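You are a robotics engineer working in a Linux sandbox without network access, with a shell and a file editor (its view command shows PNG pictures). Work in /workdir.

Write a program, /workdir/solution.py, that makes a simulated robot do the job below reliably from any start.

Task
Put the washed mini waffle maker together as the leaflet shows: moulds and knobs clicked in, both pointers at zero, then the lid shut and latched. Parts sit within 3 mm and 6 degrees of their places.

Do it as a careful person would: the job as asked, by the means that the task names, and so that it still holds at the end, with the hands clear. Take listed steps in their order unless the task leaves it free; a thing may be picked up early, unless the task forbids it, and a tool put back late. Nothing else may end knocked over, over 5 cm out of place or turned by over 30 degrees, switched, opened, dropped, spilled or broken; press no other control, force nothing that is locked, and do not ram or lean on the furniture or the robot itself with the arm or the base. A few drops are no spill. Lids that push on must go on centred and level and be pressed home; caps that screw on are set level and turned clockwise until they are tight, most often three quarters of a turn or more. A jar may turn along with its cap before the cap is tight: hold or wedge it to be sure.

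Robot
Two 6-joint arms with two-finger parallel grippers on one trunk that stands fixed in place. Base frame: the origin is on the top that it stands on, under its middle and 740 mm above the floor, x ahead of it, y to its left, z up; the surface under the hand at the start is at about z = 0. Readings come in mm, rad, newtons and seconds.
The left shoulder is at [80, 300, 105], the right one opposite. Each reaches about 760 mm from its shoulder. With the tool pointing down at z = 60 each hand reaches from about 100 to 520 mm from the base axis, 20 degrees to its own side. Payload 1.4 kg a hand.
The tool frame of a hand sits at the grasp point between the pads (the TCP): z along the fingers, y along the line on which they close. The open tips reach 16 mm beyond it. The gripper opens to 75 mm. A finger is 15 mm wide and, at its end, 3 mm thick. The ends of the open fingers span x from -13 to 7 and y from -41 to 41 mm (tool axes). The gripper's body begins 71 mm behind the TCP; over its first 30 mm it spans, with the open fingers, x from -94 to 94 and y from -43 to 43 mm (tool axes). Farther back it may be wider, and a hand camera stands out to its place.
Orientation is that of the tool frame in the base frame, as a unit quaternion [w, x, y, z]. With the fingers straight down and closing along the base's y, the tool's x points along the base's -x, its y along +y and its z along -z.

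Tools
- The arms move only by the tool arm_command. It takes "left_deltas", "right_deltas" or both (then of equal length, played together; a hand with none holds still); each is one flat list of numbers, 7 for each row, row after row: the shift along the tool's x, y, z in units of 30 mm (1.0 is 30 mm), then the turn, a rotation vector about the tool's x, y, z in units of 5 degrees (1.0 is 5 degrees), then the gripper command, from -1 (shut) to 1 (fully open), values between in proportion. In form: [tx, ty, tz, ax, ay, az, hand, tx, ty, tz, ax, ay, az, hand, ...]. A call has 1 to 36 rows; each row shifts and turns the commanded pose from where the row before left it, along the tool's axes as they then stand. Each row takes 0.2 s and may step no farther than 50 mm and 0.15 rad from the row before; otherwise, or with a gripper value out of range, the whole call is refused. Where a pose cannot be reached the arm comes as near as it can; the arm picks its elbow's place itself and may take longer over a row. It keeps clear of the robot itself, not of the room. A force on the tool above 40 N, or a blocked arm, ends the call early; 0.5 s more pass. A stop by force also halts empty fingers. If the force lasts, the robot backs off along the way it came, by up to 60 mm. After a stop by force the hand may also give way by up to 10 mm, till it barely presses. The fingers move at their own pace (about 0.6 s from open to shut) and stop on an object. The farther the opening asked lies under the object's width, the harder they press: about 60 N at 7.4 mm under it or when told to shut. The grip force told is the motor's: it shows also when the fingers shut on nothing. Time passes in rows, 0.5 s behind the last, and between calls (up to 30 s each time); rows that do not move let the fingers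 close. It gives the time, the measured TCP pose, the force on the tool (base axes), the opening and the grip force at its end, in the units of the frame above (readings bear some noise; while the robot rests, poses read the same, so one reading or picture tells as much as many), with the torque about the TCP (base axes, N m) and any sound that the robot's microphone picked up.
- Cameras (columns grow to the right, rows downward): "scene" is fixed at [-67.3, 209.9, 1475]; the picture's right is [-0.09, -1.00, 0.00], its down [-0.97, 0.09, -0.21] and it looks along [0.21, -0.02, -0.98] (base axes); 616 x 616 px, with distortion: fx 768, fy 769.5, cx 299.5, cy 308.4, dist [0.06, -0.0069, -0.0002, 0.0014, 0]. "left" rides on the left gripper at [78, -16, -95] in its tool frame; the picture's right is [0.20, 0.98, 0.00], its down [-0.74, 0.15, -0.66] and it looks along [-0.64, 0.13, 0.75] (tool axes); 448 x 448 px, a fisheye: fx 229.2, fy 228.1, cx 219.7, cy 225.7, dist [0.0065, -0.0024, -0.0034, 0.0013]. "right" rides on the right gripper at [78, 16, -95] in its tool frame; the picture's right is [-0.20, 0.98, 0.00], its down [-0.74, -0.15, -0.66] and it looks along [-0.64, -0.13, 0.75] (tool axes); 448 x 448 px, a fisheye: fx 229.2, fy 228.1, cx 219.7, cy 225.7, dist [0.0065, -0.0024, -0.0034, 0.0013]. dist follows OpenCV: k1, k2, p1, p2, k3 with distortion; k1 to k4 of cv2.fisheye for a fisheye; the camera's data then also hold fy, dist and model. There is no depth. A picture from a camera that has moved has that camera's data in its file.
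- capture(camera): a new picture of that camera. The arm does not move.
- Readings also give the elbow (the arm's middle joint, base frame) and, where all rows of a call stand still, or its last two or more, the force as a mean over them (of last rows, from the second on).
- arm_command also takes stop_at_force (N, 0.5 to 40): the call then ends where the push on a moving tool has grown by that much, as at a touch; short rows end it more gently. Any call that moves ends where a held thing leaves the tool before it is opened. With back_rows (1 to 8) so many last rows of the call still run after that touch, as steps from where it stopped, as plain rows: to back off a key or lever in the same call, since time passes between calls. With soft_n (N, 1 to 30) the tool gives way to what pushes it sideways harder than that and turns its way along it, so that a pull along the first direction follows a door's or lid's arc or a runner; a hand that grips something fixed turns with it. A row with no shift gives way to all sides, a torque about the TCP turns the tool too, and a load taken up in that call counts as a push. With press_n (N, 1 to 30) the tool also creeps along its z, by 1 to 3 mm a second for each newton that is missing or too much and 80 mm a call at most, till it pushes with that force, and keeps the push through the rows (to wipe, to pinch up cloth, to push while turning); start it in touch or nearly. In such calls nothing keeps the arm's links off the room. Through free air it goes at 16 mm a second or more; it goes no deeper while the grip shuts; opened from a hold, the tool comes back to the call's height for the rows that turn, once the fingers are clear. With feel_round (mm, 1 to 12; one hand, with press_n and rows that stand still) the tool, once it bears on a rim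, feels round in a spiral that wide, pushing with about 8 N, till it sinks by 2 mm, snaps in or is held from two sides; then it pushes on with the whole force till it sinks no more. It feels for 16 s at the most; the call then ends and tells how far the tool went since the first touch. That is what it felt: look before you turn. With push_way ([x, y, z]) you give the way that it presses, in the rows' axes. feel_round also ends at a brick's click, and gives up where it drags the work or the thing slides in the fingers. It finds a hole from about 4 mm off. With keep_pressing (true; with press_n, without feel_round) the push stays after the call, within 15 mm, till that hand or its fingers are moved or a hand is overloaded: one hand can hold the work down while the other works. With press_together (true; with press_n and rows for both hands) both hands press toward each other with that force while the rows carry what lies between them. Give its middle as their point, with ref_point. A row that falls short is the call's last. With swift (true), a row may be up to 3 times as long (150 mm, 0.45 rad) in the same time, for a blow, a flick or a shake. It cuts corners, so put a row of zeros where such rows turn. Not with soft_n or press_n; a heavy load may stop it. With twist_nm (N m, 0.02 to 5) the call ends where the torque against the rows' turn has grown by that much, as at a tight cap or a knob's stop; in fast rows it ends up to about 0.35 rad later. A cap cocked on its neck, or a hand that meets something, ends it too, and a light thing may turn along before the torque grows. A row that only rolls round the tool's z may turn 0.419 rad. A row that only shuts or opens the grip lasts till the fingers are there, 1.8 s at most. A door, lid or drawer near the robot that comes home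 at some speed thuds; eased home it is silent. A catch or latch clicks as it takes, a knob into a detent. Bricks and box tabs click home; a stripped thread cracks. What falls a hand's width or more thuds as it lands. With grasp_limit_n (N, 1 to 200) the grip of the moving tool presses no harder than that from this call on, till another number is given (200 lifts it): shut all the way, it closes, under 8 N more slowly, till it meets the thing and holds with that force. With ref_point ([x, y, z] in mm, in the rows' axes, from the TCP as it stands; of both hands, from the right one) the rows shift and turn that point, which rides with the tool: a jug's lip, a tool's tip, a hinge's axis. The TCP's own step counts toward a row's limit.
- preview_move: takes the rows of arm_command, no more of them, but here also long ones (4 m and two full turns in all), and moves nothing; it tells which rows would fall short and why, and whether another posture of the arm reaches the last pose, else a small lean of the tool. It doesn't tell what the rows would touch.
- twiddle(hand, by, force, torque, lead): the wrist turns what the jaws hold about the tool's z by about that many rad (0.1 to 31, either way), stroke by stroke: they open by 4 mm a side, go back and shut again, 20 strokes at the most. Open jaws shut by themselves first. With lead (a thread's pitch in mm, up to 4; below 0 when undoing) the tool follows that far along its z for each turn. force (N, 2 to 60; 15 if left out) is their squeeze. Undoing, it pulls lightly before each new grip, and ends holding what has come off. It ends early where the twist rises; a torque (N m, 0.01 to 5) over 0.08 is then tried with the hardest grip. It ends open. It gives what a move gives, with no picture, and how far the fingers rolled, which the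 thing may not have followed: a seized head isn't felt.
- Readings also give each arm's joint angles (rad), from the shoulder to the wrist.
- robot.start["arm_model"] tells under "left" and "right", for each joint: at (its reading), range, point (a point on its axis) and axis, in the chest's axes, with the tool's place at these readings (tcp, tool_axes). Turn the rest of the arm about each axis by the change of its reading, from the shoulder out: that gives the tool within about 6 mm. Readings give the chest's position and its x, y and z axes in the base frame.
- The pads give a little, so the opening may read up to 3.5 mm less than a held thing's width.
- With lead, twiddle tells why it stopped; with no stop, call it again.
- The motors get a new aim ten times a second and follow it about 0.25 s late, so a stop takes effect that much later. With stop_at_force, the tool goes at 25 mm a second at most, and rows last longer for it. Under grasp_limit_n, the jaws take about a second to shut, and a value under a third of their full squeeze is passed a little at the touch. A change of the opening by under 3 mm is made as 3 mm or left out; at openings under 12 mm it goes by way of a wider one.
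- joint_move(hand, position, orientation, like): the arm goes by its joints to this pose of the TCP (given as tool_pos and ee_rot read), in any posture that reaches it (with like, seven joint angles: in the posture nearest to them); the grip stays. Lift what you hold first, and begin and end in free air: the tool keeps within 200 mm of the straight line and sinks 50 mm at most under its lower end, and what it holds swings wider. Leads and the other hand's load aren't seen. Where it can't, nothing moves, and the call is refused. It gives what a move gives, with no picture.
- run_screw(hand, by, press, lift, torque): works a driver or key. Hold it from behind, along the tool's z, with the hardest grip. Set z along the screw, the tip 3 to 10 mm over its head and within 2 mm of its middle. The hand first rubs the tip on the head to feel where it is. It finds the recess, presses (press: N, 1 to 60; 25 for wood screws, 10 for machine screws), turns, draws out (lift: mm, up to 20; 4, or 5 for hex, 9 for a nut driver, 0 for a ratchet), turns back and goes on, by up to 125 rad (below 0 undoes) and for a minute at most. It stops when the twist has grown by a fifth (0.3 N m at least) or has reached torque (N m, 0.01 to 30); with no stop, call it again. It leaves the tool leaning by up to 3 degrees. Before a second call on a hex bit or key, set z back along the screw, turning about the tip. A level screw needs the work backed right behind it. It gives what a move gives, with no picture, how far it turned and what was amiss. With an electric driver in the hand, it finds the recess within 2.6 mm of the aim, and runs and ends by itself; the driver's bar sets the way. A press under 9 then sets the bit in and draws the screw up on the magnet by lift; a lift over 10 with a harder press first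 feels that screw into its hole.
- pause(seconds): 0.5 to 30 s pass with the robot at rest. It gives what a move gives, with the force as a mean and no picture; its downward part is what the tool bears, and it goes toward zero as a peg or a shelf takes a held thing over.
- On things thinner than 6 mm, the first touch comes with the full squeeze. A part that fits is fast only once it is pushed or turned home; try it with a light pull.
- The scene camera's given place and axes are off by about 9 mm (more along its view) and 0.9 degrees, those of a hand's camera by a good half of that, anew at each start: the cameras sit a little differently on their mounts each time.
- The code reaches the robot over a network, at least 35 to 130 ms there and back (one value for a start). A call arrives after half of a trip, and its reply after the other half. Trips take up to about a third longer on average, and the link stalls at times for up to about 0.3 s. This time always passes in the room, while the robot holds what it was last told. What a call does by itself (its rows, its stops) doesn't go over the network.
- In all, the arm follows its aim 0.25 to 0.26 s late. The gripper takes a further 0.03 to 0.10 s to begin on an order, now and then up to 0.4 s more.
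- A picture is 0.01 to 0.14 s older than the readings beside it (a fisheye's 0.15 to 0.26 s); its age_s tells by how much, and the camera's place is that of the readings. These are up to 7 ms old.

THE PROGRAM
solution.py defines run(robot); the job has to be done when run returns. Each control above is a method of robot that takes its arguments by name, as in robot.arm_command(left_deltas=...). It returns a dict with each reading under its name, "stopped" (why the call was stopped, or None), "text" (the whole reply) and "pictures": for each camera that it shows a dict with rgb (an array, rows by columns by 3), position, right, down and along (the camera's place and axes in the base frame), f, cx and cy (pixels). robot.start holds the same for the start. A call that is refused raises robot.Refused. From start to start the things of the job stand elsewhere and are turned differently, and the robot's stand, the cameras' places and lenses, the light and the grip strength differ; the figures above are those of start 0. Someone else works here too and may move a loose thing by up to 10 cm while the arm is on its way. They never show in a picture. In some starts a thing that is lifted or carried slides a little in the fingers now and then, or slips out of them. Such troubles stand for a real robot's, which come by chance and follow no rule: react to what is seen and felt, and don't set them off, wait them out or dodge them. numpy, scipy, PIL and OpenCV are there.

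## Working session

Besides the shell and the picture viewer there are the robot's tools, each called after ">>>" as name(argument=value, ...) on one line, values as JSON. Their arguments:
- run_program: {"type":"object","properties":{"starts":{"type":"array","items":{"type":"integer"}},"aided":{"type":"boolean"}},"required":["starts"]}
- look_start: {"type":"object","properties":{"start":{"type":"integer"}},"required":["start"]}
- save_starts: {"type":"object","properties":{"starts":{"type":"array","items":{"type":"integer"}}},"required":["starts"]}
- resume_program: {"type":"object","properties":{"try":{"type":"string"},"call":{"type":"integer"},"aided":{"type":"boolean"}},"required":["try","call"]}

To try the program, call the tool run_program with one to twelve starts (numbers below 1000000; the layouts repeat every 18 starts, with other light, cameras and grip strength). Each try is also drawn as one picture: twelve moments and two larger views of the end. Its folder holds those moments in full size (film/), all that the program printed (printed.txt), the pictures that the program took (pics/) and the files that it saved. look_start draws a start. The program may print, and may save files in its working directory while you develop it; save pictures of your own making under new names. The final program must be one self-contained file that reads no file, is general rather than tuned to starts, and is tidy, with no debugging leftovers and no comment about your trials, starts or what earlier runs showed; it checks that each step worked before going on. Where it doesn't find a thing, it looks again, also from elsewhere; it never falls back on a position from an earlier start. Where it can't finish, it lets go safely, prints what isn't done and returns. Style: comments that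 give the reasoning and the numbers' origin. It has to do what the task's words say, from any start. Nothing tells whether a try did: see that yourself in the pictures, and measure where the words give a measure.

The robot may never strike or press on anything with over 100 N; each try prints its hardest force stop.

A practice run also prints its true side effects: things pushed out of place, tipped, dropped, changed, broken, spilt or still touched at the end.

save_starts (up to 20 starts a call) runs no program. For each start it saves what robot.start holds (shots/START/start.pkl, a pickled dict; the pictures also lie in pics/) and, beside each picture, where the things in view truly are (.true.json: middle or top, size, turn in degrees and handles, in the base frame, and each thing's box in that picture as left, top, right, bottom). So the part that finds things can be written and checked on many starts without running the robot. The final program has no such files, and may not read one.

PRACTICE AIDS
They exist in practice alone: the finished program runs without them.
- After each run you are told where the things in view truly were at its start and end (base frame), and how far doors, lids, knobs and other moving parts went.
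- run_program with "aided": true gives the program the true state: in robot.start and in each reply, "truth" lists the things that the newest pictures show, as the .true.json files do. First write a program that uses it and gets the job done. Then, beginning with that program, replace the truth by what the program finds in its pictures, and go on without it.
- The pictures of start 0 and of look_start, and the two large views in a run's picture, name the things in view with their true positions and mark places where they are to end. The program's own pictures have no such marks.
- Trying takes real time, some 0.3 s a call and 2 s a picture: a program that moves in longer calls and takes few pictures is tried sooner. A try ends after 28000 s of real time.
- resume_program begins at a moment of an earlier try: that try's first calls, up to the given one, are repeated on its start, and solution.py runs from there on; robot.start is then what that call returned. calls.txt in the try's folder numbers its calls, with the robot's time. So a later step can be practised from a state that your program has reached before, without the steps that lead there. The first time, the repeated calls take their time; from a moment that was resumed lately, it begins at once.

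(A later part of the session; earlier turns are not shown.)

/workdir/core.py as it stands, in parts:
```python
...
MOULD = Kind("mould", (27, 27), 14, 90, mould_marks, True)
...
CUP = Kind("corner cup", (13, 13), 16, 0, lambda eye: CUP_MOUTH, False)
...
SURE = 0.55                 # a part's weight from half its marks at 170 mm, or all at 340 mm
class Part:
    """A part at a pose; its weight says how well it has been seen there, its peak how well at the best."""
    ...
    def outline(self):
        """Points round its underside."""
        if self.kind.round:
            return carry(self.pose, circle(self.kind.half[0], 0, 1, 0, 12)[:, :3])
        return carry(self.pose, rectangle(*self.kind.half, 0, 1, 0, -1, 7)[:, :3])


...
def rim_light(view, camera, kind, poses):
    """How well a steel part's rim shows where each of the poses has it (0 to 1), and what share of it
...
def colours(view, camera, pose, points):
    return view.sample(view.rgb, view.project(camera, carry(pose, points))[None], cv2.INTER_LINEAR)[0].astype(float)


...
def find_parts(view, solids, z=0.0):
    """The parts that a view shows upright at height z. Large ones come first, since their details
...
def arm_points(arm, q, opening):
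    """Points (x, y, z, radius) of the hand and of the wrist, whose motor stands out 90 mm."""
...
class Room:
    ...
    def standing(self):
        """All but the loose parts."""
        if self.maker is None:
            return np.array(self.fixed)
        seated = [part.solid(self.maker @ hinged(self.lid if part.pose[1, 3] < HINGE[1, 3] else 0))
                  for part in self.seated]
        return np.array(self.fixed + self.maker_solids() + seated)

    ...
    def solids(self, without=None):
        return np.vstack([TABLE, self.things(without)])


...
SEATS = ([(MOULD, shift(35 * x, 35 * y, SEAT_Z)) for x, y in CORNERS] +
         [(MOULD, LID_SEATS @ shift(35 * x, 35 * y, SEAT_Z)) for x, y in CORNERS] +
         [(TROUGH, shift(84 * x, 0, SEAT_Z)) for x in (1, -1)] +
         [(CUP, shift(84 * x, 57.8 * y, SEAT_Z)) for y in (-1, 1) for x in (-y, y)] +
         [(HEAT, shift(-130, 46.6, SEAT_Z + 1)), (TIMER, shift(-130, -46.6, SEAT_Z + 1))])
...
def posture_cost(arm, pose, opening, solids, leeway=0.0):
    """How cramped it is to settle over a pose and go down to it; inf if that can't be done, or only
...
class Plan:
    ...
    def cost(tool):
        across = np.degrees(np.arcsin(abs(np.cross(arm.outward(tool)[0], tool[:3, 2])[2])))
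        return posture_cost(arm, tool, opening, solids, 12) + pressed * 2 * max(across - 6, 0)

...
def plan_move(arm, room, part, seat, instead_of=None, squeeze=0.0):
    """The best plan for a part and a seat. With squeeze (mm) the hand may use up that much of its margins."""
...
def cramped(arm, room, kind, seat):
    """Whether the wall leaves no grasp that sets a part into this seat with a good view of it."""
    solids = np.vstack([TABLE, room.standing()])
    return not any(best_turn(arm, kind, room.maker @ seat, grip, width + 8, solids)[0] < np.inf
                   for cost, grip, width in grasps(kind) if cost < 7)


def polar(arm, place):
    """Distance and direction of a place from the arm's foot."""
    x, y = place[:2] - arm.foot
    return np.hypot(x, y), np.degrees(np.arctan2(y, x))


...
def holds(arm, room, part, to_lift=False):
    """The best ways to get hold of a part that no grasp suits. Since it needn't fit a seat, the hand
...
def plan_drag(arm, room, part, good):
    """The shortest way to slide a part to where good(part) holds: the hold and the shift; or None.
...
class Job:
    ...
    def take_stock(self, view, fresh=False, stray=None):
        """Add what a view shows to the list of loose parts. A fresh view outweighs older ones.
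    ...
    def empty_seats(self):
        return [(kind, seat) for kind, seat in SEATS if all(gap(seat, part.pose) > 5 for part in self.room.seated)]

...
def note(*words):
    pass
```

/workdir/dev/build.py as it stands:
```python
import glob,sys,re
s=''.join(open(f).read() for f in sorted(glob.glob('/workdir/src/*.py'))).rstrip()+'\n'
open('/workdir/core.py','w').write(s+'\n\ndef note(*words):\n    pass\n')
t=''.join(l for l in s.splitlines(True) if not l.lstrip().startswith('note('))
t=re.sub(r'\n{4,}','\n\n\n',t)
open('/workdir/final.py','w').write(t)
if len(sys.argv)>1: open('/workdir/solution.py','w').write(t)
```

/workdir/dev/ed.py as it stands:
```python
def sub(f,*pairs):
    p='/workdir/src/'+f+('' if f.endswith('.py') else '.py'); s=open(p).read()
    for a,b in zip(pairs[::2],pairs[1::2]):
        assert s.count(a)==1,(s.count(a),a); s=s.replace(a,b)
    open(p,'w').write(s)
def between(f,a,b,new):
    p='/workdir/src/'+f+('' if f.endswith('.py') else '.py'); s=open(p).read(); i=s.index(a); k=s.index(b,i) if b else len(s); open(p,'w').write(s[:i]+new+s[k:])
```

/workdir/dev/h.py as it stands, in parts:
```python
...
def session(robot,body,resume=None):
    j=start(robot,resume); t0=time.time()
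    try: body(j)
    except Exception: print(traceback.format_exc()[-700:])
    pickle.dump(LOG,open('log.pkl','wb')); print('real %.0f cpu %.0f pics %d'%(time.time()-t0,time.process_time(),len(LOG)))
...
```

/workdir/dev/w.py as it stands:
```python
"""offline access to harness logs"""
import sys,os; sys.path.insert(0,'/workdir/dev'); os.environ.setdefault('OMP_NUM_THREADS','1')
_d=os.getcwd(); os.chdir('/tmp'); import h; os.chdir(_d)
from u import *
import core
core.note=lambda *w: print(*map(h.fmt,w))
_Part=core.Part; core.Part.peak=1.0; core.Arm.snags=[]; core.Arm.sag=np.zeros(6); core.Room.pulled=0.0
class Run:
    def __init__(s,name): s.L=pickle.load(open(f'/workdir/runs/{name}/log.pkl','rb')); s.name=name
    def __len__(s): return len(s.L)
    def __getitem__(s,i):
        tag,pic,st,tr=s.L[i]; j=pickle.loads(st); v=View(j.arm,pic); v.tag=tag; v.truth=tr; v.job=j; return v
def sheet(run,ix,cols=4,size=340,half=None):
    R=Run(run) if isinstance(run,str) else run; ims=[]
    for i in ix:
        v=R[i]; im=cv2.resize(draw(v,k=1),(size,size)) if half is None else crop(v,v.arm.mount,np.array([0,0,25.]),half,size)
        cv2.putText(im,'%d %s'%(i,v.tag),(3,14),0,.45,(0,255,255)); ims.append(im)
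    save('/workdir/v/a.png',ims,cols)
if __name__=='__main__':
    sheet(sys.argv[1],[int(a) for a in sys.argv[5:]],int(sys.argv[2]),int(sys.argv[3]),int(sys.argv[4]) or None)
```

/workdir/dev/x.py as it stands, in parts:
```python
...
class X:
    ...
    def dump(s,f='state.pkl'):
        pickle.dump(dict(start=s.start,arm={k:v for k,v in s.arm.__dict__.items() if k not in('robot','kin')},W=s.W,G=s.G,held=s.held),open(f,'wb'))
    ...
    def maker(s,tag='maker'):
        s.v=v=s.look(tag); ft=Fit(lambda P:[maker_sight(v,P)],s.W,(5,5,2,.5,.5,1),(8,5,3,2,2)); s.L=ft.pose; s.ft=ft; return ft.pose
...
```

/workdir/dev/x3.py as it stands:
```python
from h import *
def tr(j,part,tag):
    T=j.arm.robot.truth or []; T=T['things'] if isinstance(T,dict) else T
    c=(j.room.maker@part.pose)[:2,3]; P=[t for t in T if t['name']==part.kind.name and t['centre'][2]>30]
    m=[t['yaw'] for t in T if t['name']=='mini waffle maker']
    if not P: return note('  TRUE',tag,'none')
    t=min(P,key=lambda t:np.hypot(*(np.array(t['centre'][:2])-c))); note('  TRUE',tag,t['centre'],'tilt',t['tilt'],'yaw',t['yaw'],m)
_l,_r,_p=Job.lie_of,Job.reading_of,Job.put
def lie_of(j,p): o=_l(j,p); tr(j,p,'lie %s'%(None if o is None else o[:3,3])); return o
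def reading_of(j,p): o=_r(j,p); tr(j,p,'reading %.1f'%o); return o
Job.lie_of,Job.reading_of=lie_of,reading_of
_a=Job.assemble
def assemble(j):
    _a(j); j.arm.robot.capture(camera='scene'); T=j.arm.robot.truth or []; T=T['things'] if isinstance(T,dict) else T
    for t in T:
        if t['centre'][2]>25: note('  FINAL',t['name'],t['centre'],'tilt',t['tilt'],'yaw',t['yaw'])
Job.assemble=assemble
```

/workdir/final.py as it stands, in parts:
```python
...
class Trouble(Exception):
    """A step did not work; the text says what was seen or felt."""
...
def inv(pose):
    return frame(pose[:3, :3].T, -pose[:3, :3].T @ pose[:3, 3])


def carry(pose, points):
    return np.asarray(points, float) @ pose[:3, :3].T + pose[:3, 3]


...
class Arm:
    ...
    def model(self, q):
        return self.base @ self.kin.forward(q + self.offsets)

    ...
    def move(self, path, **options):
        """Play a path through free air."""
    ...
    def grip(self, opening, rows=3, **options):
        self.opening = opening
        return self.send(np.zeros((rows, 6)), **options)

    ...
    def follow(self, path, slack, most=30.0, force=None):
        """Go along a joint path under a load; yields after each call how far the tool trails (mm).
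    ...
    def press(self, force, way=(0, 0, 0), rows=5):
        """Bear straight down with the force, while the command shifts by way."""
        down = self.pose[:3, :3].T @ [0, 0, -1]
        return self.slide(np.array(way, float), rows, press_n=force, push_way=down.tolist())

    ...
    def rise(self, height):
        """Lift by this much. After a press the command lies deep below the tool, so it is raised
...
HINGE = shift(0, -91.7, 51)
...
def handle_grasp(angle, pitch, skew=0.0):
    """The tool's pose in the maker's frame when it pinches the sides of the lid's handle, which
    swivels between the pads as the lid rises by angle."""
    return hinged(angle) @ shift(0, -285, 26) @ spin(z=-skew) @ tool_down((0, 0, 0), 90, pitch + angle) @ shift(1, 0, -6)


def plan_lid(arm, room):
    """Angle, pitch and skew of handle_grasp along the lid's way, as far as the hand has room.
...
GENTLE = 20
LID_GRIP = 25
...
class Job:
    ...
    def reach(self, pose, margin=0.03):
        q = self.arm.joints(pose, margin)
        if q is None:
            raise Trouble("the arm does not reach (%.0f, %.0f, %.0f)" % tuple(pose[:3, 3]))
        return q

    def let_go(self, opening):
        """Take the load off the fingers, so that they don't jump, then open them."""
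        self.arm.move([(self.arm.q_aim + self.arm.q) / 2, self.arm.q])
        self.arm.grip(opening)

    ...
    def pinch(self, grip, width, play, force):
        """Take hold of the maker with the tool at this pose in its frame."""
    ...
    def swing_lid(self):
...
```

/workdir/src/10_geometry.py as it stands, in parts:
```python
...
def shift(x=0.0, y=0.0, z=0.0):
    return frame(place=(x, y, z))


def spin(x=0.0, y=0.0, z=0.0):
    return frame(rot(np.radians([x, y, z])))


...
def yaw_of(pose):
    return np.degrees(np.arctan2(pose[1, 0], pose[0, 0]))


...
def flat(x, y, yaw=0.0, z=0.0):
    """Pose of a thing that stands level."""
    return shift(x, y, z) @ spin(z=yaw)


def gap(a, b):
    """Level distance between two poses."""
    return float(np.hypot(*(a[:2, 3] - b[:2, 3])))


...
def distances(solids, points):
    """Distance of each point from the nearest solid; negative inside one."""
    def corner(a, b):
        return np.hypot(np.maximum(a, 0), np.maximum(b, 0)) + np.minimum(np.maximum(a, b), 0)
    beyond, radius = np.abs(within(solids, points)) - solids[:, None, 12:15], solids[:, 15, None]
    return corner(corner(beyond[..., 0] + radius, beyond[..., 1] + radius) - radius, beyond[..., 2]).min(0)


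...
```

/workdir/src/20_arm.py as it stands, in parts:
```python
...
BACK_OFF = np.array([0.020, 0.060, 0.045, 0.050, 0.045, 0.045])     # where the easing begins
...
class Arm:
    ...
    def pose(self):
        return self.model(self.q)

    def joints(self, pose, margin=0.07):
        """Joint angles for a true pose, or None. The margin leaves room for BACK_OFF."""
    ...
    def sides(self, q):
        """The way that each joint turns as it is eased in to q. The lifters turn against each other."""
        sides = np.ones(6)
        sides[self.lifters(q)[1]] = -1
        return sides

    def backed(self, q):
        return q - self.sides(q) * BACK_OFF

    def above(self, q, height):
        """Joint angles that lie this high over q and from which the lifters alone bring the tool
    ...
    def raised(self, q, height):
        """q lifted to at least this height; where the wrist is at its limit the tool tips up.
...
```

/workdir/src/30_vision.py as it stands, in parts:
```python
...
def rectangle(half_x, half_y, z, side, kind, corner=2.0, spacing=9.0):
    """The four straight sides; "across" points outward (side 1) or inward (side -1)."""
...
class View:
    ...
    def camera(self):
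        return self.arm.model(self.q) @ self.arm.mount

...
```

```bash
cd /workdir && cat > /tmp/e7.py <<'EOF'
import sys; sys.path.insert(0,'/workdir/dev')
from ed import *
between('85_lid','''    def swing_lid(self):''','''    def look_at_front''','''    def swing_lid(self):
        """Lead the lid over by its handle, and ease it home as far as the hand has room."""
        arm, room = self.arm, self.room
        way = plan_lid(arm, room)
        if way[-1, 0] < 150:
            raise Trouble("the hand has no room to shut the lid")
        self.pinch(handle_grasp(*way[0]), 42, 18, LID_GRIP)
        note("lid to", way[-1], way[:, 1].min(), way[:, 1].max(), way[:, 2].max())
        path = np.array([self.reach(room.maker @ handle_grasp(*step), -0.03) for step in way])
        squeeze = np.interp(way[:, 2], (0, 5), (LID_GRIP, 10))      # pads that stand askew twist the handle
        at = 0
        for tries_left in (2, 1, 0):
            try:
                for _ in arm.follow(path[at + 1:], 10, force=squeeze[at + 1:]):
                    note("  lid", _, *[(np.degrees(np.arctan2(z, -y)) + 97.4) % 360 - 90 for x, y, z in [carry(inv(room.maker @ HINGE) @ arm.pose, (-1, 0, 6))]], *[(np.hypot(y, z) - 194.9, x) for x, y, z in [carry(inv(room.maker @ HINGE) @ arm.pose, (-1, 0, 6))]], arm.force, arm.width)
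                    if arm.width < 30:
                        raise Trouble("the handle slipped from the fingers")
                break
            except Trouble:
                at = np.argmin([np.linalg.norm((arm.model(q) - arm.pose)[:3, 3]) for q in path])
                upright = (way[:, 0] > 45) & (way[:, 0] < 145)      # about there the hinge's friction holds the lid
                room.lid = 180.0 * (way[at, 0] > 45)
                if not upright[at]:
                    raise
                if not (tries_left and self.catch_lid(path[at])):
                    self.tip_lid(path[upright])
                    raise
        room.lid = 180.0
        if way[-1, 0] > 174:
            arm.press(5, rows=8)
            arm.grip(60)
        else:
            self.let_go(60)
        arm.rise(35)

    def catch_lid(self, q):
        """Take the handle again where it got away; returns whether it was still there."""
        arm = self.arm
        if arm.width < 30:
            arm.grip(75)
            list(arm.follow([q], 3))
            arm.grip(0, 6, grasp_limit_n=GENTLE)
        note("  caught", arm.width)
        return arm.width > 30

    def tip_lid(self, arc):
        """A lid that may be standing would block the arm. The open fingers pass back along this arc
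        of the handle, and the shut ones forward again, which tips it shut."""
        arm = self.arm
        arm.grip(75)
        arm.move(list(arc[np.abs(arc - arm.q).max(1).argmin()::-1]))
        arm.grip(0)
        arm.move(list(np.linspace(arc[:-1], arc[1:], 2, endpoint=False, axis=1).reshape(-1, 6)))

''')
EOF
python /tmp/e7.py && python dev/build.py && python dev/lint.py final.py && cp solution.py fallback_044.py && cat > solution.py <<'EOF'
import sys; sys.path.insert(0,'/workdir/dev')
from x3 import *
def run(robot): session(robot,whole)
EOF
```

```text
undefined set() set() unused set() set() set()
```

>>> run_program(starts=[125,126,127,136], aided=true)

```text
start 125: the program ran to its end; ended at 863 s after 316 calls; force stops 1, the hardest at 40 N; side effects: none; picture: runs/045_start125/film.png
truly, at the start (base frame, mm): mini waffle maker middle [381.0, 409.0, 28.0], turned -85.0 degrees; drip trough middle [275.0, 254.0, 8.0], turned -87.0 degrees; drip trough middle [270.0, 133.0, 8.0], turned -96.0 degrees; corner cup middle [183.0, 214.0, 8.0], turned -122.0 degrees; corner cup middle [175.0, 96.0, 8.0], turned -98.0 degrees; corner cup middle [440.0, 93.0, 8.0], turned -122.0 degrees; corner cup middle [365.0, 115.0, 8.0], turned -100.0 degrees; mini mould middle [182.0, -14.0, 7.0], turned -79.0 degrees; mini mould middle [170.0, -112.0, 7.0], turned -68.0 degrees; mini mould middle [341.0, -16.0, 7.0], turned -102.0 degrees; mini mould middle [333.0, -96.0, 7.0], turned -90.0 degrees; mini mould middle [421.0, 15.0, 7.0], turned -93.0 degrees; mini mould middle [414.0, -95.0, 7.0], turned -83.0 degrees; mini mould middle [546.0, -13.0, 7.0], turned -85.0 degrees; mini mould middle [642.0, -68.0, 7.0], turned -112.0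 degrees; heat knob middle [224.0, 55.0, 9.0], turned -111.0 degrees
truly, at the end (base frame, mm): mini waffle maker middle [381.0, 409.0, 28.0], turned -85.0 degrees; drip trough middle [275.0, 254.0, 8.0], turned -87.0 degrees; drip trough middle [270.0, 133.0, 8.0], turned -96.0 degrees; corner cup middle [183.0, 214.0, 8.0], turned -122.0 degrees; corner cup middle [175.0, 96.0, 8.0], turned -98.0 degrees; corner cup middle [440.0, 93.0, 8.0], turned -122.0 degrees; corner cup middle [365.0, 115.0, 8.0], turned -100.0 degrees; mini mould middle [436.0, 457.0, 43.0], turned 5.0 degrees; mini mould middle [458.0, 204.0, 43.0], turned 5.0 degrees; mini mould middle [372.0, 382.0, 43.0], turned -85.0 degrees; mini mould middle [367.0, 451.0, 43.0], turned -85.0 degrees; mini mould middle [452.0, 274.0, 43.0], turned 5.0 degrees; mini mould middle [546.0, -13.0, 7.0], turned -85.0 degrees; mini mould middle [642.0, -68.0, 7.0], turned -112.0 degrees; heat knob middle [224.0, 55.0, 9.0], turned -111.0 degrees; timer knob middle [317.0, 92.0, 9.0], turned -101.0 degrees
Trying again: the mould is not seen under the hand
Stopped: a mould could not be put into its seat
undone ['mould (2) not seated', 'drip trough (2) not seated', 'corner cup (4) not seated', 'heat knob (1) not seated', 'timer knob (1) not seated', 'lid not shut', 'lid not latched']
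real 1141 cpu 224 pics 93

start 126: the program ran to its end; ended at 1639 s after 657 calls; force stops 0; side effects: none; picture: runs/045_start126/film.png
truly, at the start (base frame, mm): mini waffle maker middle [382.0, 513.0, 28.0], turned -92.0 degrees; drip trough middle [260.0, 326.0, 8.0], turned -91.0 degrees; drip trough middle [153.0, 271.0, 8.0], turned -58.0 degrees; corner cup middle [180.0, 443.0, 8.0], turned -62.0 degrees; corner cup middle [256.0, 239.0, 8.0], turned -72.0 degrees; corner cup middle [358.0, 185.0, 8.0], turned -87.0 degrees; corner cup middle [485.0, 183.0, 8.0], turned -100.0 degrees; mini mould middle [132.0, 112.0, 7.0], turned -80.0 degrees; mini mould middle [239.0, 34.0, 7.0], turned -120.0 degrees; mini mould middle [416.0, 185.0, 7.0], turned -95.0 degrees; mini mould middle [339.0, 13.0, 7.0], turned -100.0 degrees; mini mould middle [380.0, 90.0, 7.0], turned -81.0 degrees; mini mould middle [418.0, 4.0, 7.0], turned -90.0 degrees; mini mould middle [532.0, 89.0, 7.0], turned -96.0 degrees; mini mould middle [520.0, 10.0, 7.0], turned -98.0 degrees; heat knob middle [312.0, 207.0, 9.0], turned -92.0 degrees
truly, at the end (base frame, mm): mini waffle maker middle [383.0, 481.0, 28.0], turned -92.0 degrees; drip trough middle [492.0, 485.0, 44.0], turned -92.0 degrees; drip trough middle [324.0, 492.0, 44.0], turned -92.0 degrees; corner cup middle [492.0, 542.0, 46.0], turned -113.0 degrees; corner cup middle [326.0, 550.0, 44.0], turned -99.0 degrees; corner cup middle [489.0, 427.0, 44.0], turned 3.0 degrees; corner cup middle [321.0, 434.0, 44.0], turned 47.0 degrees; mini mould middle [441.0, 452.0, 43.0], turned -92.0 degrees; mini mould middle [444.0, 522.0, 43.0], turned 88.0 degrees; mini mould middle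 [371.0, 455.0, 43.0], turned -92.0 degrees; mini mould middle [374.0, 525.0, 43.0], turned -92.0 degrees; mini mould middle [436.0, 338.0, 43.0], turned -92.0 degrees; mini mould middle [366.0, 341.0, 43.0], turned -2.0 degrees; mini mould middle [363.0, 271.0, 43.0], turned -92.0 degrees; heat knob middle [319.0, 169.0, 9.0], turned -93.0 degrees; timer knob middle [247.0, 133.0, 9.0], turned -87.0 degrees
Trying again: the arm was stopped: stopped in row 8 (left hand): the held thing left the tool; the commanded pose is now the measured one
Trying again: the hand has no free way to (481, 536, 95)
Stopped: a corner cup could not be put into its seat
undone ['corner cup (1) not seated', 'heat knob (1) not seated', 'timer knob (1) not seated', 'lid not shut', 'lid not latched']
real 2090 cpu 346 pics 161

start 127: the program ran to its end; ended at 1555 s after 798 calls; force stops 0; side effects: none; picture: runs/045_start127/film.png
truly, at the start (base frame, mm): mini waffle maker middle [385.0, 391.0, 28.0], turned -82.0 degrees; drip trough middle [183.0, 321.0, 8.0], turned -114.0 degrees; drip trough middle [144.0, 179.0, 8.0], turned -58.0 degrees; corner cup middle [246.0, 198.0, 8.0], turned -52.0 degrees; corner cup middle [215.0, 124.0, 8.0], turned -80.0 degrees; corner cup middle [330.0, 63.0, 8.0], turned -72.0 degrees; corner cup middle [481.0, 59.0, 8.0], turned -103.0 degrees; mini mould middle [157.0, -10.0, 7.0], turned -73.0 degrees; mini mould middle [254.0, -66.0, 7.0], turned -101.0 degrees; mini mould middle [338.0, -6.0, 7.0], turned -92.0 degrees; mini mould middle [343.0, -83.0, 7.0], turned -83.0 degrees; mini mould middle [420.0, 85.0, 7.0], turned -85.0 degrees; mini mould middle [431.0, -62.0, 7.0], turned -97.0 degrees; mini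 mould middle [527.0, -16.0, 7.0], turned -94.0 degrees; mini mould middle [591.0, -110.0, 7.0], turned -110.0 degrees; heat knob middle [166.0, 90.0, 9.0], turned -110.0 degrees
truly, at the end (base frame, mm): mini waffle maker middle [395.0, 371.0, 28.0], turned -93.0 degrees; drip trough middle [337.0, 383.0, 44.0], turned -93.0 degrees; heat knob middle [293.0, 432.0, 46.0], turned -93.0 degrees; timer knob middle [287.0, 339.0, 46.0], turned -94.0 degrees; raspberry middle [403.0, -270.0, 14.0], turned 63.0 degrees; raspberry middle [353.0, -270.0, 14.0], turned -78.0 degrees; blueberry middle [453.0, -270.0, 12.0], turned 94.0 degrees; blueberry middle [403.0, -221.0, 12.0], turned 0.0 degrees; raspberry middle [353.0, -221.0, 14.0], turned -31.0 degrees; fruit dish middle [378.0, -221.0, 6.0], turned -90.0 degrees; blueberry middle [453.0, -221.0, 12.0], turned 141.0 degrees; raspberry middle [303.0, -270.0, 14.0], turned 141.0 degrees; raspberry middle [303.0, -221.0, 14.0], turned -172.0 degrees; blueberry middle [403.0, -172.0, 12.0], turned 47.0 degrees; butter ball middle [503.0, -221.0, 13.0], turned 0.0 degrees; raspberry middle [353.0, -172.0, 14.0], turned 16.0 degrees
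truly, parts that move: waffle maker lid turns from 0 (shut) to 180 (open) degrees: 180 at the start, -0 to 180 on the way, -0 at the end
undone []
real 2215 cpu 148 pics 133

start 136: the program ran to its end; ended at 1753 s after 867 calls; force stops 1, the hardest at 40 N; side effects: none; picture: runs/045_start136/film.png
truly, at the start (base frame, mm): mini waffle maker middle [371.0, 412.0, 28.0], turned -88.0 degrees; drip trough middle [264.0, 232.0, 8.0], turned -95.0 degrees; drip trough middle [135.0, 220.0, 8.0], turned -57.0 degrees; corner cup middle [328.0, 112.0, 8.0], turned -114.0 degrees; corner cup middle [188.0, 107.0, 8.0], turned -86.0 degrees; corner cup middle [462.0, 118.0, 8.0], turned -76.0 degrees; corner cup middle [497.0, 61.0, 8.0], turned -117.0 degrees; mini mould middle [127.0, 34.0, 7.0], turned -67.0 degrees; mini mould middle [181.0, -80.0, 7.0], turned -113.0 degrees; mini mould middle [328.0, -22.0, 7.0], turned -95.0 degrees; mini mould middle [323.0, -102.0, 7.0], turned -90.0 degrees; mini mould middle [413.0, 42.0, 7.0], turned -60.0 degrees; mini mould middle [418.0, -67.0, 7.0], turned -97.0 degrees; mini mould middle [576.0, -5.0, 7.0], turned -63.0 degrees; mini mould middle [583.0, -114.0, 7.0], turned -110.0 degrees; heat knob middle [107.0, 154.0, 9.0], turned -99.0 degrees
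truly, at the end (base frame, mm): mini waffle maker middle [374.0, 390.0, 28.0], turned -92.0 degrees; drip trough middle [315.0, 401.0, 44.0], turned -92.0 degrees; heat knob middle [270.0, 449.0, 46.0], turned -91.0 degrees; timer knob middle [267.0, 355.0, 46.0], turned -92.0 degrees; raspberry middle [403.0, -270.0, 14.0], turned 63.0 degrees; raspberry middle [353.0, -270.0, 14.0], turned -78.0 degrees; blueberry middle [453.0, -270.0, 12.0], turned 94.0 degrees; blueberry middle [403.0, -221.0, 12.0], turned 0.0 degrees; raspberry middle [353.0, -221.0, 14.0], turned -31.0 degrees; fruit dish middle [378.0, -221.0, 6.0], turned -90.0 degrees; blueberry middle [453.0, -221.0, 12.0], turned 141.0 degrees; raspberry middle [303.0, -270.0, 14.0], turned 141.0 degrees; raspberry middle [303.0, -221.0, 14.0], turned -172.0 degrees; blueberry middle [403.0, -172.0, 12.0], turned 47.0 degrees; butter ball middle [503.0, -221.0, 13.0], turned 0.0 degrees; raspberry middle [353.0, -172.0, 14.0], turned 16.0 degrees
truly, parts that move: waffle maker lid turns from 0 (shut) to 180 (open) degrees: 180 at the start, -0 to 180 on the way, -0 at the end
Trying again: the drip trough is not seen under the hand
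Trying again: the corner cup does not sit right
undone []
real 2378 cpu 156 pics 148
```

```bash
cd /workdir && f=runs/045_start125/notes.txt; sed -n 5p $f | tr ')' '\n' | grep moul | tr '\n' ' '; echo; n=$(grep -n "STATE mould" $f | tail -1 | cut -d: -f1); tail -n +$n $f | cut -c1-200; echo ------; f=runs/045_start126/notes.txt; n=$(grep -n "STATE corner" $f | tail -1 | cut -d: -f1); tail -n +$n $f | grep -v "refit\|  maker \|eased\|creep" | cut -c1-160 | head -70
```

```text
 (moul 185.00 -112.00 0.50  (moul 564.00 -15.00 0.20  (moul 662.00 -76.00 0.20  (moul 430.00 -97.00 1.50  (moul 356.00 -18.00 2.60  (moul 438.00 11.00 2.10  (moul 348.00 -97.00 2.20  (moul 197.00 -17.00 2.20 
214 p44 STATE mould t 467.30
------
487 p88 STATE corner cup t 1005.00
491 p89 corner cup [84.  57.8] from [168.9 440.8] cost 18.00 pitch 20.00
497 p90   came down [-0.6  1.   0.5] [1, 2]
498 p90   gripped 23.20 [ 1.1 -0.6  0.1  0.4  0.3  0.4]
503 p91   held 1.00 12 4 [ 0.   0.1  0.5  0.   0.4 -0. ]
506 p92   held 1.00 12 4 [ 0.   0.1  0.7  0.   0.9 -0. ]
508 p92   down [-0.8  0.3  3.2  0.  -0.4  0.1]
513 p93   lie 1.00 0.25 0.35 [-1.9 -1.1  2. ]
514 p93   tight way -9.61 -9.61 8.65
516 p94   lie 1.00 0.27 0.43 [-2.2  0.   2. ]
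516 p94   TRUE lie None [492.0, 542.0, 46.0] tilt 11 yaw -113.00 [-92.0]
516 p94   tight way -12.16 13.86 -12.16
516 p94 TROUBLE the hand has no free way to (481, 536, 95)
519 p94 LOST at [485.8 536.4  85.2] [84.8 55.5 85.2]
522 p96   lie 1.00 0.29 0.43 [-1.1 -1.9  2. ]
524 p97   lie 1.00 0.31 0.45 [-0.6 -1.   2. ]
524 p97   TRUE lie None [492.0, 542.0, 46.0] tilt 11 yaw -113.00 [-92.0]
```

```bash
cd /workdir && cat > dev/t113.py <<'EOF'
from w import *
np.set_printoptions(precision=1,suppress=True,linewidth=200)
R=Run('045_start126'); v=R[94]; j=v.job; arm,room=j.arm,j.room; arm.snags=[]
print('maker',room.maker[:2,3],yaw_of(room.maker),'wall',room.wall,room.pulled)
seat=SEATS[13][1]; print([s[:2,3] for k,s in SEATS[10:14]])
seat=shift(84,57.8,37)
for sq in (0,2,4):
    pl=plan_move(arm,room,Part(CUP,room.maker@seat),seat,squeeze=sq); print(sq,pl.cost)
    if pl.grip is None: continue
    T=room.maker@seat@spin(z=pl.turn)@pl.grip; q=arm.joints(T); print(' q',q*57.3,'pitch',np.degrees(np.arccos(-T[2,2])))
    S=room.solids()
    for name,qq in (('q',q),('ab15',arm.above(q,15)),('ab35',arm.above(q,35)),('b35',arm.backed(arm.above(q,35))),('r',arm.raised(arm.backed(arm.above(q,35)),105))):
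        P=arm_points(arm,qq,36); d=np.array([distances(s[None],P[:,:3])-P[:,3] for s in S]); a,b=np.unravel_index(d.argmin(),d.shape)
        print('  ',name,d.min().round(1),'solid',a,'pt',b-len(P),P[b],arm.model(qq)[:3,3])
for i in range(6):
    e=np.zeros(6); e[i]=-BACK_OFF[i]*arm.sides(q)[i]; print(i,(arm.model(q+e)-arm.model(q))[:3,3])
R=Run('045_start125'); v=R[len(R)-1]; room=v.job.room; print('gap',room.gap,[ (inv(np.vstack([s[:12].reshape(3,4),[0,0,0,1]]))[:3,3],s[12:15]) for s in room.fixed[-2:]])
print([(i,R.L[i][0][:12]) for i in range(44,len(R))])
EOF
cd dev; python t113.py; python w.py 045_start125 3 420 0 6 7 10 45 46 47
```

```text
maker [398.8 485.4] -2.638091955675517 wall 623.2426260502347 33.74918913445231
[array([ 84. , -57.8]), array([-84. , -57.8]), array([-84. ,  57.8]), array([84. , 57.8])]
0 33.61984369358365
 q [-28.6  42.1  61.3  55.3  96.6  12.4] pitch 20.00000000000001
   q 1.3 solid 5 pt -35 [503.3 613.9 150.8   6. ] [482.7 536.9  60.4]
   ab15 2.7 solid 5 pt -35 [500.5 612.5 167.4   6. ] [482.2 536.8  75.4]
   ab35 4.8 solid 5 pt -35 [496.3 610.5 189.4   6. ] [481.4 536.5  95.4]
   b35 1.7 solid 5 pt -35 [492.3 613.5 207.9   6. ] [480.7 541.1 112.2]
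   r 1.7 solid 5 pt -35 [492.3 613.5 207.9   6. ] [480.7 541.1 112.2]
2 12.895127536595137
 q [-28.2  37.3  70.   47.5  97.6  12.4] pitch 24.00000000000002
   q 2.1 solid 22 pt -156 [494.2 516.9  52.1   0. ] [481.9 536.2  60.5]
   ab15 7.9 solid 5 pt -202 [491.6 608.4 154.3   5. ] [481.4 536.1  75.4]
   ab35 9.6 solid 5 pt -202 [487.8 606.6 175.9   5. ] [480.6 535.8  95.4]
   b35 6.8 solid 5 pt -202 [484.3 609.4 194.    5. ] [479.2 540.  112.1]
   r 6.8 solid 5 pt -202 [484.3 609.4 194.    5. ] [479.2 540.  112.1]
4 5.257287514644135
 q [-29.1  49.2  48.4  65.6  91.5  -2.2] pitch 15.000000000000018
   q 0.9 solid 22 pt -156 [489.1 515.9  52.7   0. ] [483.4 538.3  60.3]
   ab15 5.7 solid 5 pt -35 [527.4 609.6 161.6   6. ] [482.9 538.2  75.3]
   ab35 7.6 solid 5 pt -202 [518.8 608.7 167.3   5. ] [482.1 537.9  95.2]
   b35 4.1 solid 5 pt -202 [516.9 612.1 187.7   5. ] [482.7 543.4 112.4]
   r 4.1 solid 5 pt -202 [516.9 612.1 187.7   5. ] [482.7 543.4 112.4]
0 [-4.9  8.5 -0.1]
1 [ 1.3  1.  28.2]
2 [ -8.6  -4.9 -11.9]
3 [10.6  5.9  1.3]
4 [ 3.6 -6.5  0.2]
5 [-0.9  1.8  0. ]
gap [570.3 -68.7] [(array([717.2, 465.4,  15.3]), array([127.5, 434.6, 222.5])), (array([ 717.2, -534.1,   15.3]), array([127.5, 365.9, 222.5]))]
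[(44, 'line_up<put'), (45, 'inspect<choo'), (46, 'inspect<choo'), (47, 'look_from<su'), (48, 'look_from<su'), (49, 'look_from<su'), (50, 'look_from<su'), (51, 'look_from<su'), (52, 'look_from<su'), (53, 'look_from<su'), (54, 'look_from<su'), (55, 'look_from<su'), (56, 'look_from<ma'), (57, 'look_from<ma'), (58, 'look_from<ma'), (59, 'look_from<ma'), (60, 'look_from<ma'), (61, 'inspect<choo'), (62, 'inspect<choo'), (63, 'look_from<su'), (64, 'look_from<su'), (65, 'look_from<su'), (66, 'look_from<su'), (67, 'look_from<su'), (68, 'look_from<su'), (69, 'look_from<su'), (70, 'look_from<su'), (71, 'look_from<ma'), (72, 'look_from<ma'), (73, 'look_from<ma'), (74, 'look_from<ma'), (75, 'look_from<ma'), (76, 'inspect<choo'), (77, 'inspect<choo'), (78, 'look_from<su'), (79, 'look_from<su'), (80, 'look_from<su'), (81, 'look_from<su'), (82, 'look_from<su'), (83, 'look_from<su'), (84, 'look_from<su'), (85, 'look_from<su'), (86, 'look_from<ma'), (87, 'look_from<ma'), (88, 'look_from<ma'), (89, 'look_from<ma'), (90, 'look_from<ma'), (91, 'inspect<choo'), (92, 'inspect<choo')]
```

View /workdir/v/a.png

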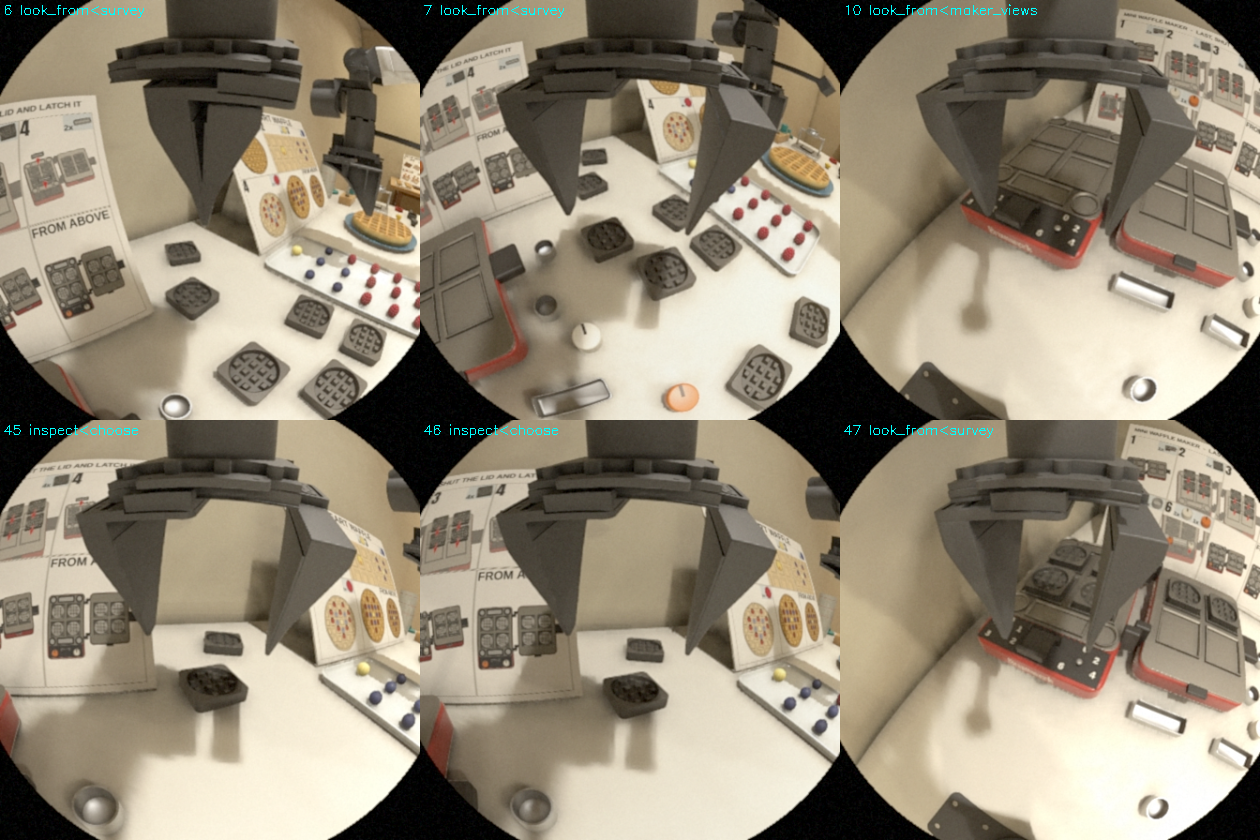

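```bash
cd /workdir/dev && cat > t114.py <<'EOF'
from w import *
np.set_printoptions(precision=1,suppress=True,linewidth=200)
R=Run('045_start125')
for i in (45,46,61,62):
    v=R[i]; j=v.job; print(i,v.camera[:3,3],[(p.kind.name,p.pose[:2,3],round(p.weight,2)) for p in find_parts(v,j.room.standing()) if p.kind is MOULD],[(p.pose[:2,3],round(p.weight,2)) for p in j.room.loose if p.kind is MOULD])
v=R[47]; j=v.job; arm,room=j.arm,j.room; seat=SEATS[6][1]
print(room.rightmost,room.maker[:2,3])
for p in [p for p in room.loose if p.kind is MOULD]:
    H=holds(arm,room,p); print(p.pose[:2,3],polar(arm,p.pose[:3,3]),len(H),[(np.degrees(np.arccos(-h.pose[2,2])).round(),h.cost.round(),arm.joints(h.pose)[5].round(1)) for h in H[:6]])
    print(plan_drag(arm,room,p,lambda t:True), plan_drag(arm,room,p,lambda there: plan_move(arm,room,there,seat,p).grip is not None))
    for r in (400,):
        t=Part(MOULD,flat(350,0,5)); print('plan',plan_move(arm,room,t,seat,p).cost,cramped(arm,room,MOULD,seat))
EOF
python t114.py
```

```text
45 [405.   58.7 129.1] [('mould', array([564.1, -17.4]), np.float64(0.74))] [(array([662.4, -75.8]), np.float64(0.24)), (array([564.5, -17.2]), np.float64(0.53))]
46 [399.   63.7 143.5] [('mould', array([564. , -17.3]), np.float64(0.67)), ('mould', array([662. , -73.8]), np.float64(0.19))] [(array([662.4, -75.8]), np.float64(0.24)), (array([564.1, -17.4]), np.float64(1.28))]
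61 [402.6  59.4 131.6] [('mould', array([564.3, -17.2]), np.float64(0.77))] [(array([662. , -73.8]), np.float64(0.78)), (array([564. , -17.3]), np.float64(2.67))]
62 [400.2  65.3 144.2] [('mould', array([564.5, -17.1]), np.float64(0.64)), ('mould', array([663.1, -73.6]), np.float64(0.17))] [(array([662. , -73.8]), np.float64(0.78)), (array([564. , -17.3]), np.float64(3.44))]
-119.47365026071294 [420.7 416.8]
[564.  -17.3] (np.float64(595.7496603320097), np.float64(-32.19887757252017)) 25 [(np.float64(24.0), np.float64(31.0), np.float64(-1.4)), (np.float64(30.0), np.float64(34.0), np.float64(-1.5)), (np.float64(36.0), np.float64(36.0), np.float64(0.0)), (np.float64(30.0), np.float64(40.0), np.float64(-0.7)), (np.float64(42.0), np.float64(42.0), np.float64(0.0)), (np.float64(24.0), np.float64(42.0), np.float64(-1.4))]
(<core.Hold object at 0x7f8d33f2cd00>, array([-109.9,   34. ,    0. ])) (<core.Hold object at 0x7f8d33f2c9f0>, array([-109.9,   34. ,    0. ]))
plan 2.414436408059254 False
[662.  -73.8] (np.float64(708.8546359906064), np.float64(-31.846727434014866)) 0 []
None None
plan 2.414436408059254 False
```

```bash
cd /workdir/dev && cat > t115.py <<'EOF'
from w import *
np.set_printoptions(precision=1,suppress=True,linewidth=200)
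R=Run('045_start125')
v=R[45]; j=v.job; arm,room=j.arm,j.room; kind,seat=j.empty_seats()[0]; print(seat[:2,3],len(arm.snags))
F=j.take_stock(v,fresh=True); p=[f for f in F if f.kind is MOULD][0]; print(p.pose[:3,3],p.on_maker,yaw_of(p.pose))
print(plan_move(arm,room,p,seat,p).cost)
H=holds(arm,room,p); print(len(H))
print(plan_drag(arm,room,p,lambda t:True), plan_drag(arm,room,p,lambda there: plan_move(arm,room,there,seat,p).grip is not None))
print(plan_move(arm,room,Part(MOULD,flat(350,0,5)),seat,p).cost)
print([(s[:2,3].round(),round(yaw_of(s))) for s in [q.pose for q in room.seated]])
EOF
python t115.py; grep -n "mould \[" ../runs/045_start125/notes.txt | cut -c1-120;  grep -n -A8 TROUBLE ../runs/045_start125/notes.txt | cut -c1-160
```

```text
[ -34.5 -148.3] 0
[564.1 -17.4   1.1] False 5.122398571855844
inf
25
None None
2.414436408059254
[(array([35., 35.]), 0), (array([ 35., -35.]), 0), (array([-35.,  35.]), 0), (array([-35., -35.]), 0), (array([  36., -148.]), 0), (array([  36., -218.]), 0)]
7:31 p14 mould [35. 35.] from [197.2 -16.8] cost 21.97 pitch 20.00
22:55 p18 mould [ 35. -35.] from [356.3 -18.9] cost 2.08 pitch 5.00
38:80 p22 mould [-35.  35.] from [437.3  11.8] cost 10.85 pitch 20.00
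53:106 p26 mould [-35. -35.] from [348.4 -99.7] cost 6.08 pitch 15.00
59:123 p31 mould [-35. -35.] from [346.9 -10.7] cost 1.68 pitch 5.00
74:150 p35 hold mould [430.  -98.7] 0 None lean 18.00 cost 22.33
80:165 p37 mould [  35.5 -148.3] from [391.3 -60.1] cost 6.26 pitch 15.00
94:194 p41 mould [  35.5 -218.3] from [ 184.5 -114.1] cost 3.37 pitch 10.00
55:110 p27 TROUBLE the mould is not seen under the hand
56-116 p28   hint mould 0.02 3 0.66
57-118 p29   hint mould 0.02 3 3.34
58-121 p30   hint mould 0.02 3 3.88
59-123 p31 mould [-35. -35.] from [346.9 -10.7] cost 1.68 pitch 5.00
60-126 p32   refit 0.91 117 [ 0.3  0.1  0.3 -0.1  0.   0.2]
61-129 p32   came down [-0.2 -0.5 -0.1] [1, 2]
62-130 p32   gripped 53.20 [-0.   0.5 -0.1  0.3  0.  -0.1]
63-133 p33   held 0.69 77 2 [-0.3  0.5  0.7  0.7 -0.6  0.1]
```

```bash
cd /workdir/dev && cat >> t115.py <<'EOF'
things=room.things(without=p); others=room.solids(without=p); rim=p.outline()+[0,0,7]
print([(q.kind.name,q.pose[:2,3].round(),round(q.weight,2)) for q in room.loose if q.weight>SURE], room.rightmost)
way=np.array([-109.9,34,0]); print([distances(things,rim+way*s).min() for s in (0,.25,.5,.75,1)])
for h in H[:5]: print([posture_cost(arm,shift(*way*s)@h.pose,0,others) for s in (0,.25,.5,.75,1)])
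EOF
python t115.py | tail -7
```

```text
[('drip trough', array([285., 130.]), np.float64(2.31)), ('drip trough', array([289., 252.]), np.float64(2.56)), ('corner cup', array([197., 214.]), np.float64(4.93)), ('corner cup', array([191.,  94.]), np.float64(1.67)), ('timer knob', array([332.,  89.]), np.float64(5.91)), ('heat knob', array([239.,  52.]), np.float64(4.18)), ('corner cup', array([378., 112.]), np.float64(7.07)), ('mould', array([564., -17.]), np.float64(1.28)), ('drip trough', array([502.,  -3.]), np.float64(0.67)), ('corner cup', array([456.,  89.]), np.float64(8.94))] -119.47365026071294
[np.float64(0.49013776825686506), np.float64(-7.121175236928454), np.float64(-7.121175236928454), np.float64(-7.121175236928454), np.float64(-7.121175236928454)]
[np.float64(6.986508925118582), inf, inf, inf, np.float64(4.091587757334585)]
[np.float64(4.351264821989559), inf, inf, inf, np.float64(4.0939200412059735)]
[np.float64(0.12747166832805956), inf, inf, inf, np.float64(0.29979856421406703)]
[np.float64(10.9088450203866), inf, inf, inf, np.float64(1.8516079996060688)]
[np.float64(0.13027954489193252), inf, inf, inf, inf]
```

```bash
cd /workdir/dev && cat > t116.py <<'EOF'
from w import *
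np.set_printoptions(precision=1,suppress=True,linewidth=200)
R=Run('045_start125')
v=R[47]; j=v.job; arm,room=j.arm,j.room; seat=SEATS[7][1]
room.loose=[p for p in room.loose if p.kind is not MOULD]
for r in (690,700,709,720,730):
    p=Part(MOULD,flat(*arm.foot,-31.8)@flat(r,0,10),1.0)
    H=holds(arm,room,p); d=plan_drag(arm,room,p,lambda there: plan_move(arm,room,there,seat,p).grip is not None)
    print(r,len(H),[(int(np.degrees(np.arccos(-h.pose[2,2])).round()),int(h.cost),float(arm.joints(h.pose)[5].round(1))) for h in H[:6]],d and d[1])
EOF
python t116.py; cat > t117.py <<'EOF'
from w import *
import glob,multiprocessing as mp
core.note=lambda *w:None
def work(n):
    R=Run(n); out=[]
    ix=[i for i in range(14,len(R)) if R.L[i][0].startswith(('inspect','look_from<survey'))][:34]
    for i in ix:
        v=R[i]; room=v.job.room
        if not v.truth or room.lid: continue
        T=v.truth['things'] if isinstance(v.truth,dict) else v.truth
        for p in find_parts(v,room.standing()):
            if p.weight<0.3: continue
            d=[np.hypot(*(np.array(t['centre'][:2])-p.pose[:2,3])) for t in T if t['name'].endswith(p.kind.name) and t['centre'][2]<20]
            known=[q for q in room.loose if q.kind is p.kind and gap(q.pose,p.pose)<10 and q.weight>1.5]
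            (x,y),grid,cam=p.kind.half,np.linspace(-.6,.6,5),v.camera
            outer=np.percentile(np.log(colours(v,cam,p.pose,rectangle(x+7,y+7,7,1,0,4,5)[:,:3])+5),70,axis=0)
            inner=(np.log(colours(v,cam,p.pose,[[a*x,b*y,p.kind.height] for a in np.linspace(-.9,.9,9) for b in grid])+5)-outer).mean(1)
            rl=rim_light(v,inv(p.pose)@cam,p.kind,np.eye(4)[None])[0][0] if not p.kind.clicks else 0
            out.append((n,i,p.kind.name,bool(known) or min(d+[99])<30,p.weight,inner.std(),np.median(inner),inner.min(),rl,*p.pose[:2,3]))
    return out
if __name__=='__main__':
    N=[d.split('/')[-1] for d in sorted(glob.glob('/workdir/runs/04[25]_start*'))]
    with mp.Pool(2) as P: res=sum(P.map(work,N,1),[])
    pickle.dump(res,open('/tmp/finds.pkl','wb')); print(len(res))
EOF
timeout 570 python t117.py
```

```text
690 2 [(48, 90, -0.7), (48, 102, -0.7)] [-239.9    7.5    0. ]
700 0 [] None
709 0 [] None
720 0 [] None
730 0 [] None
1010
```

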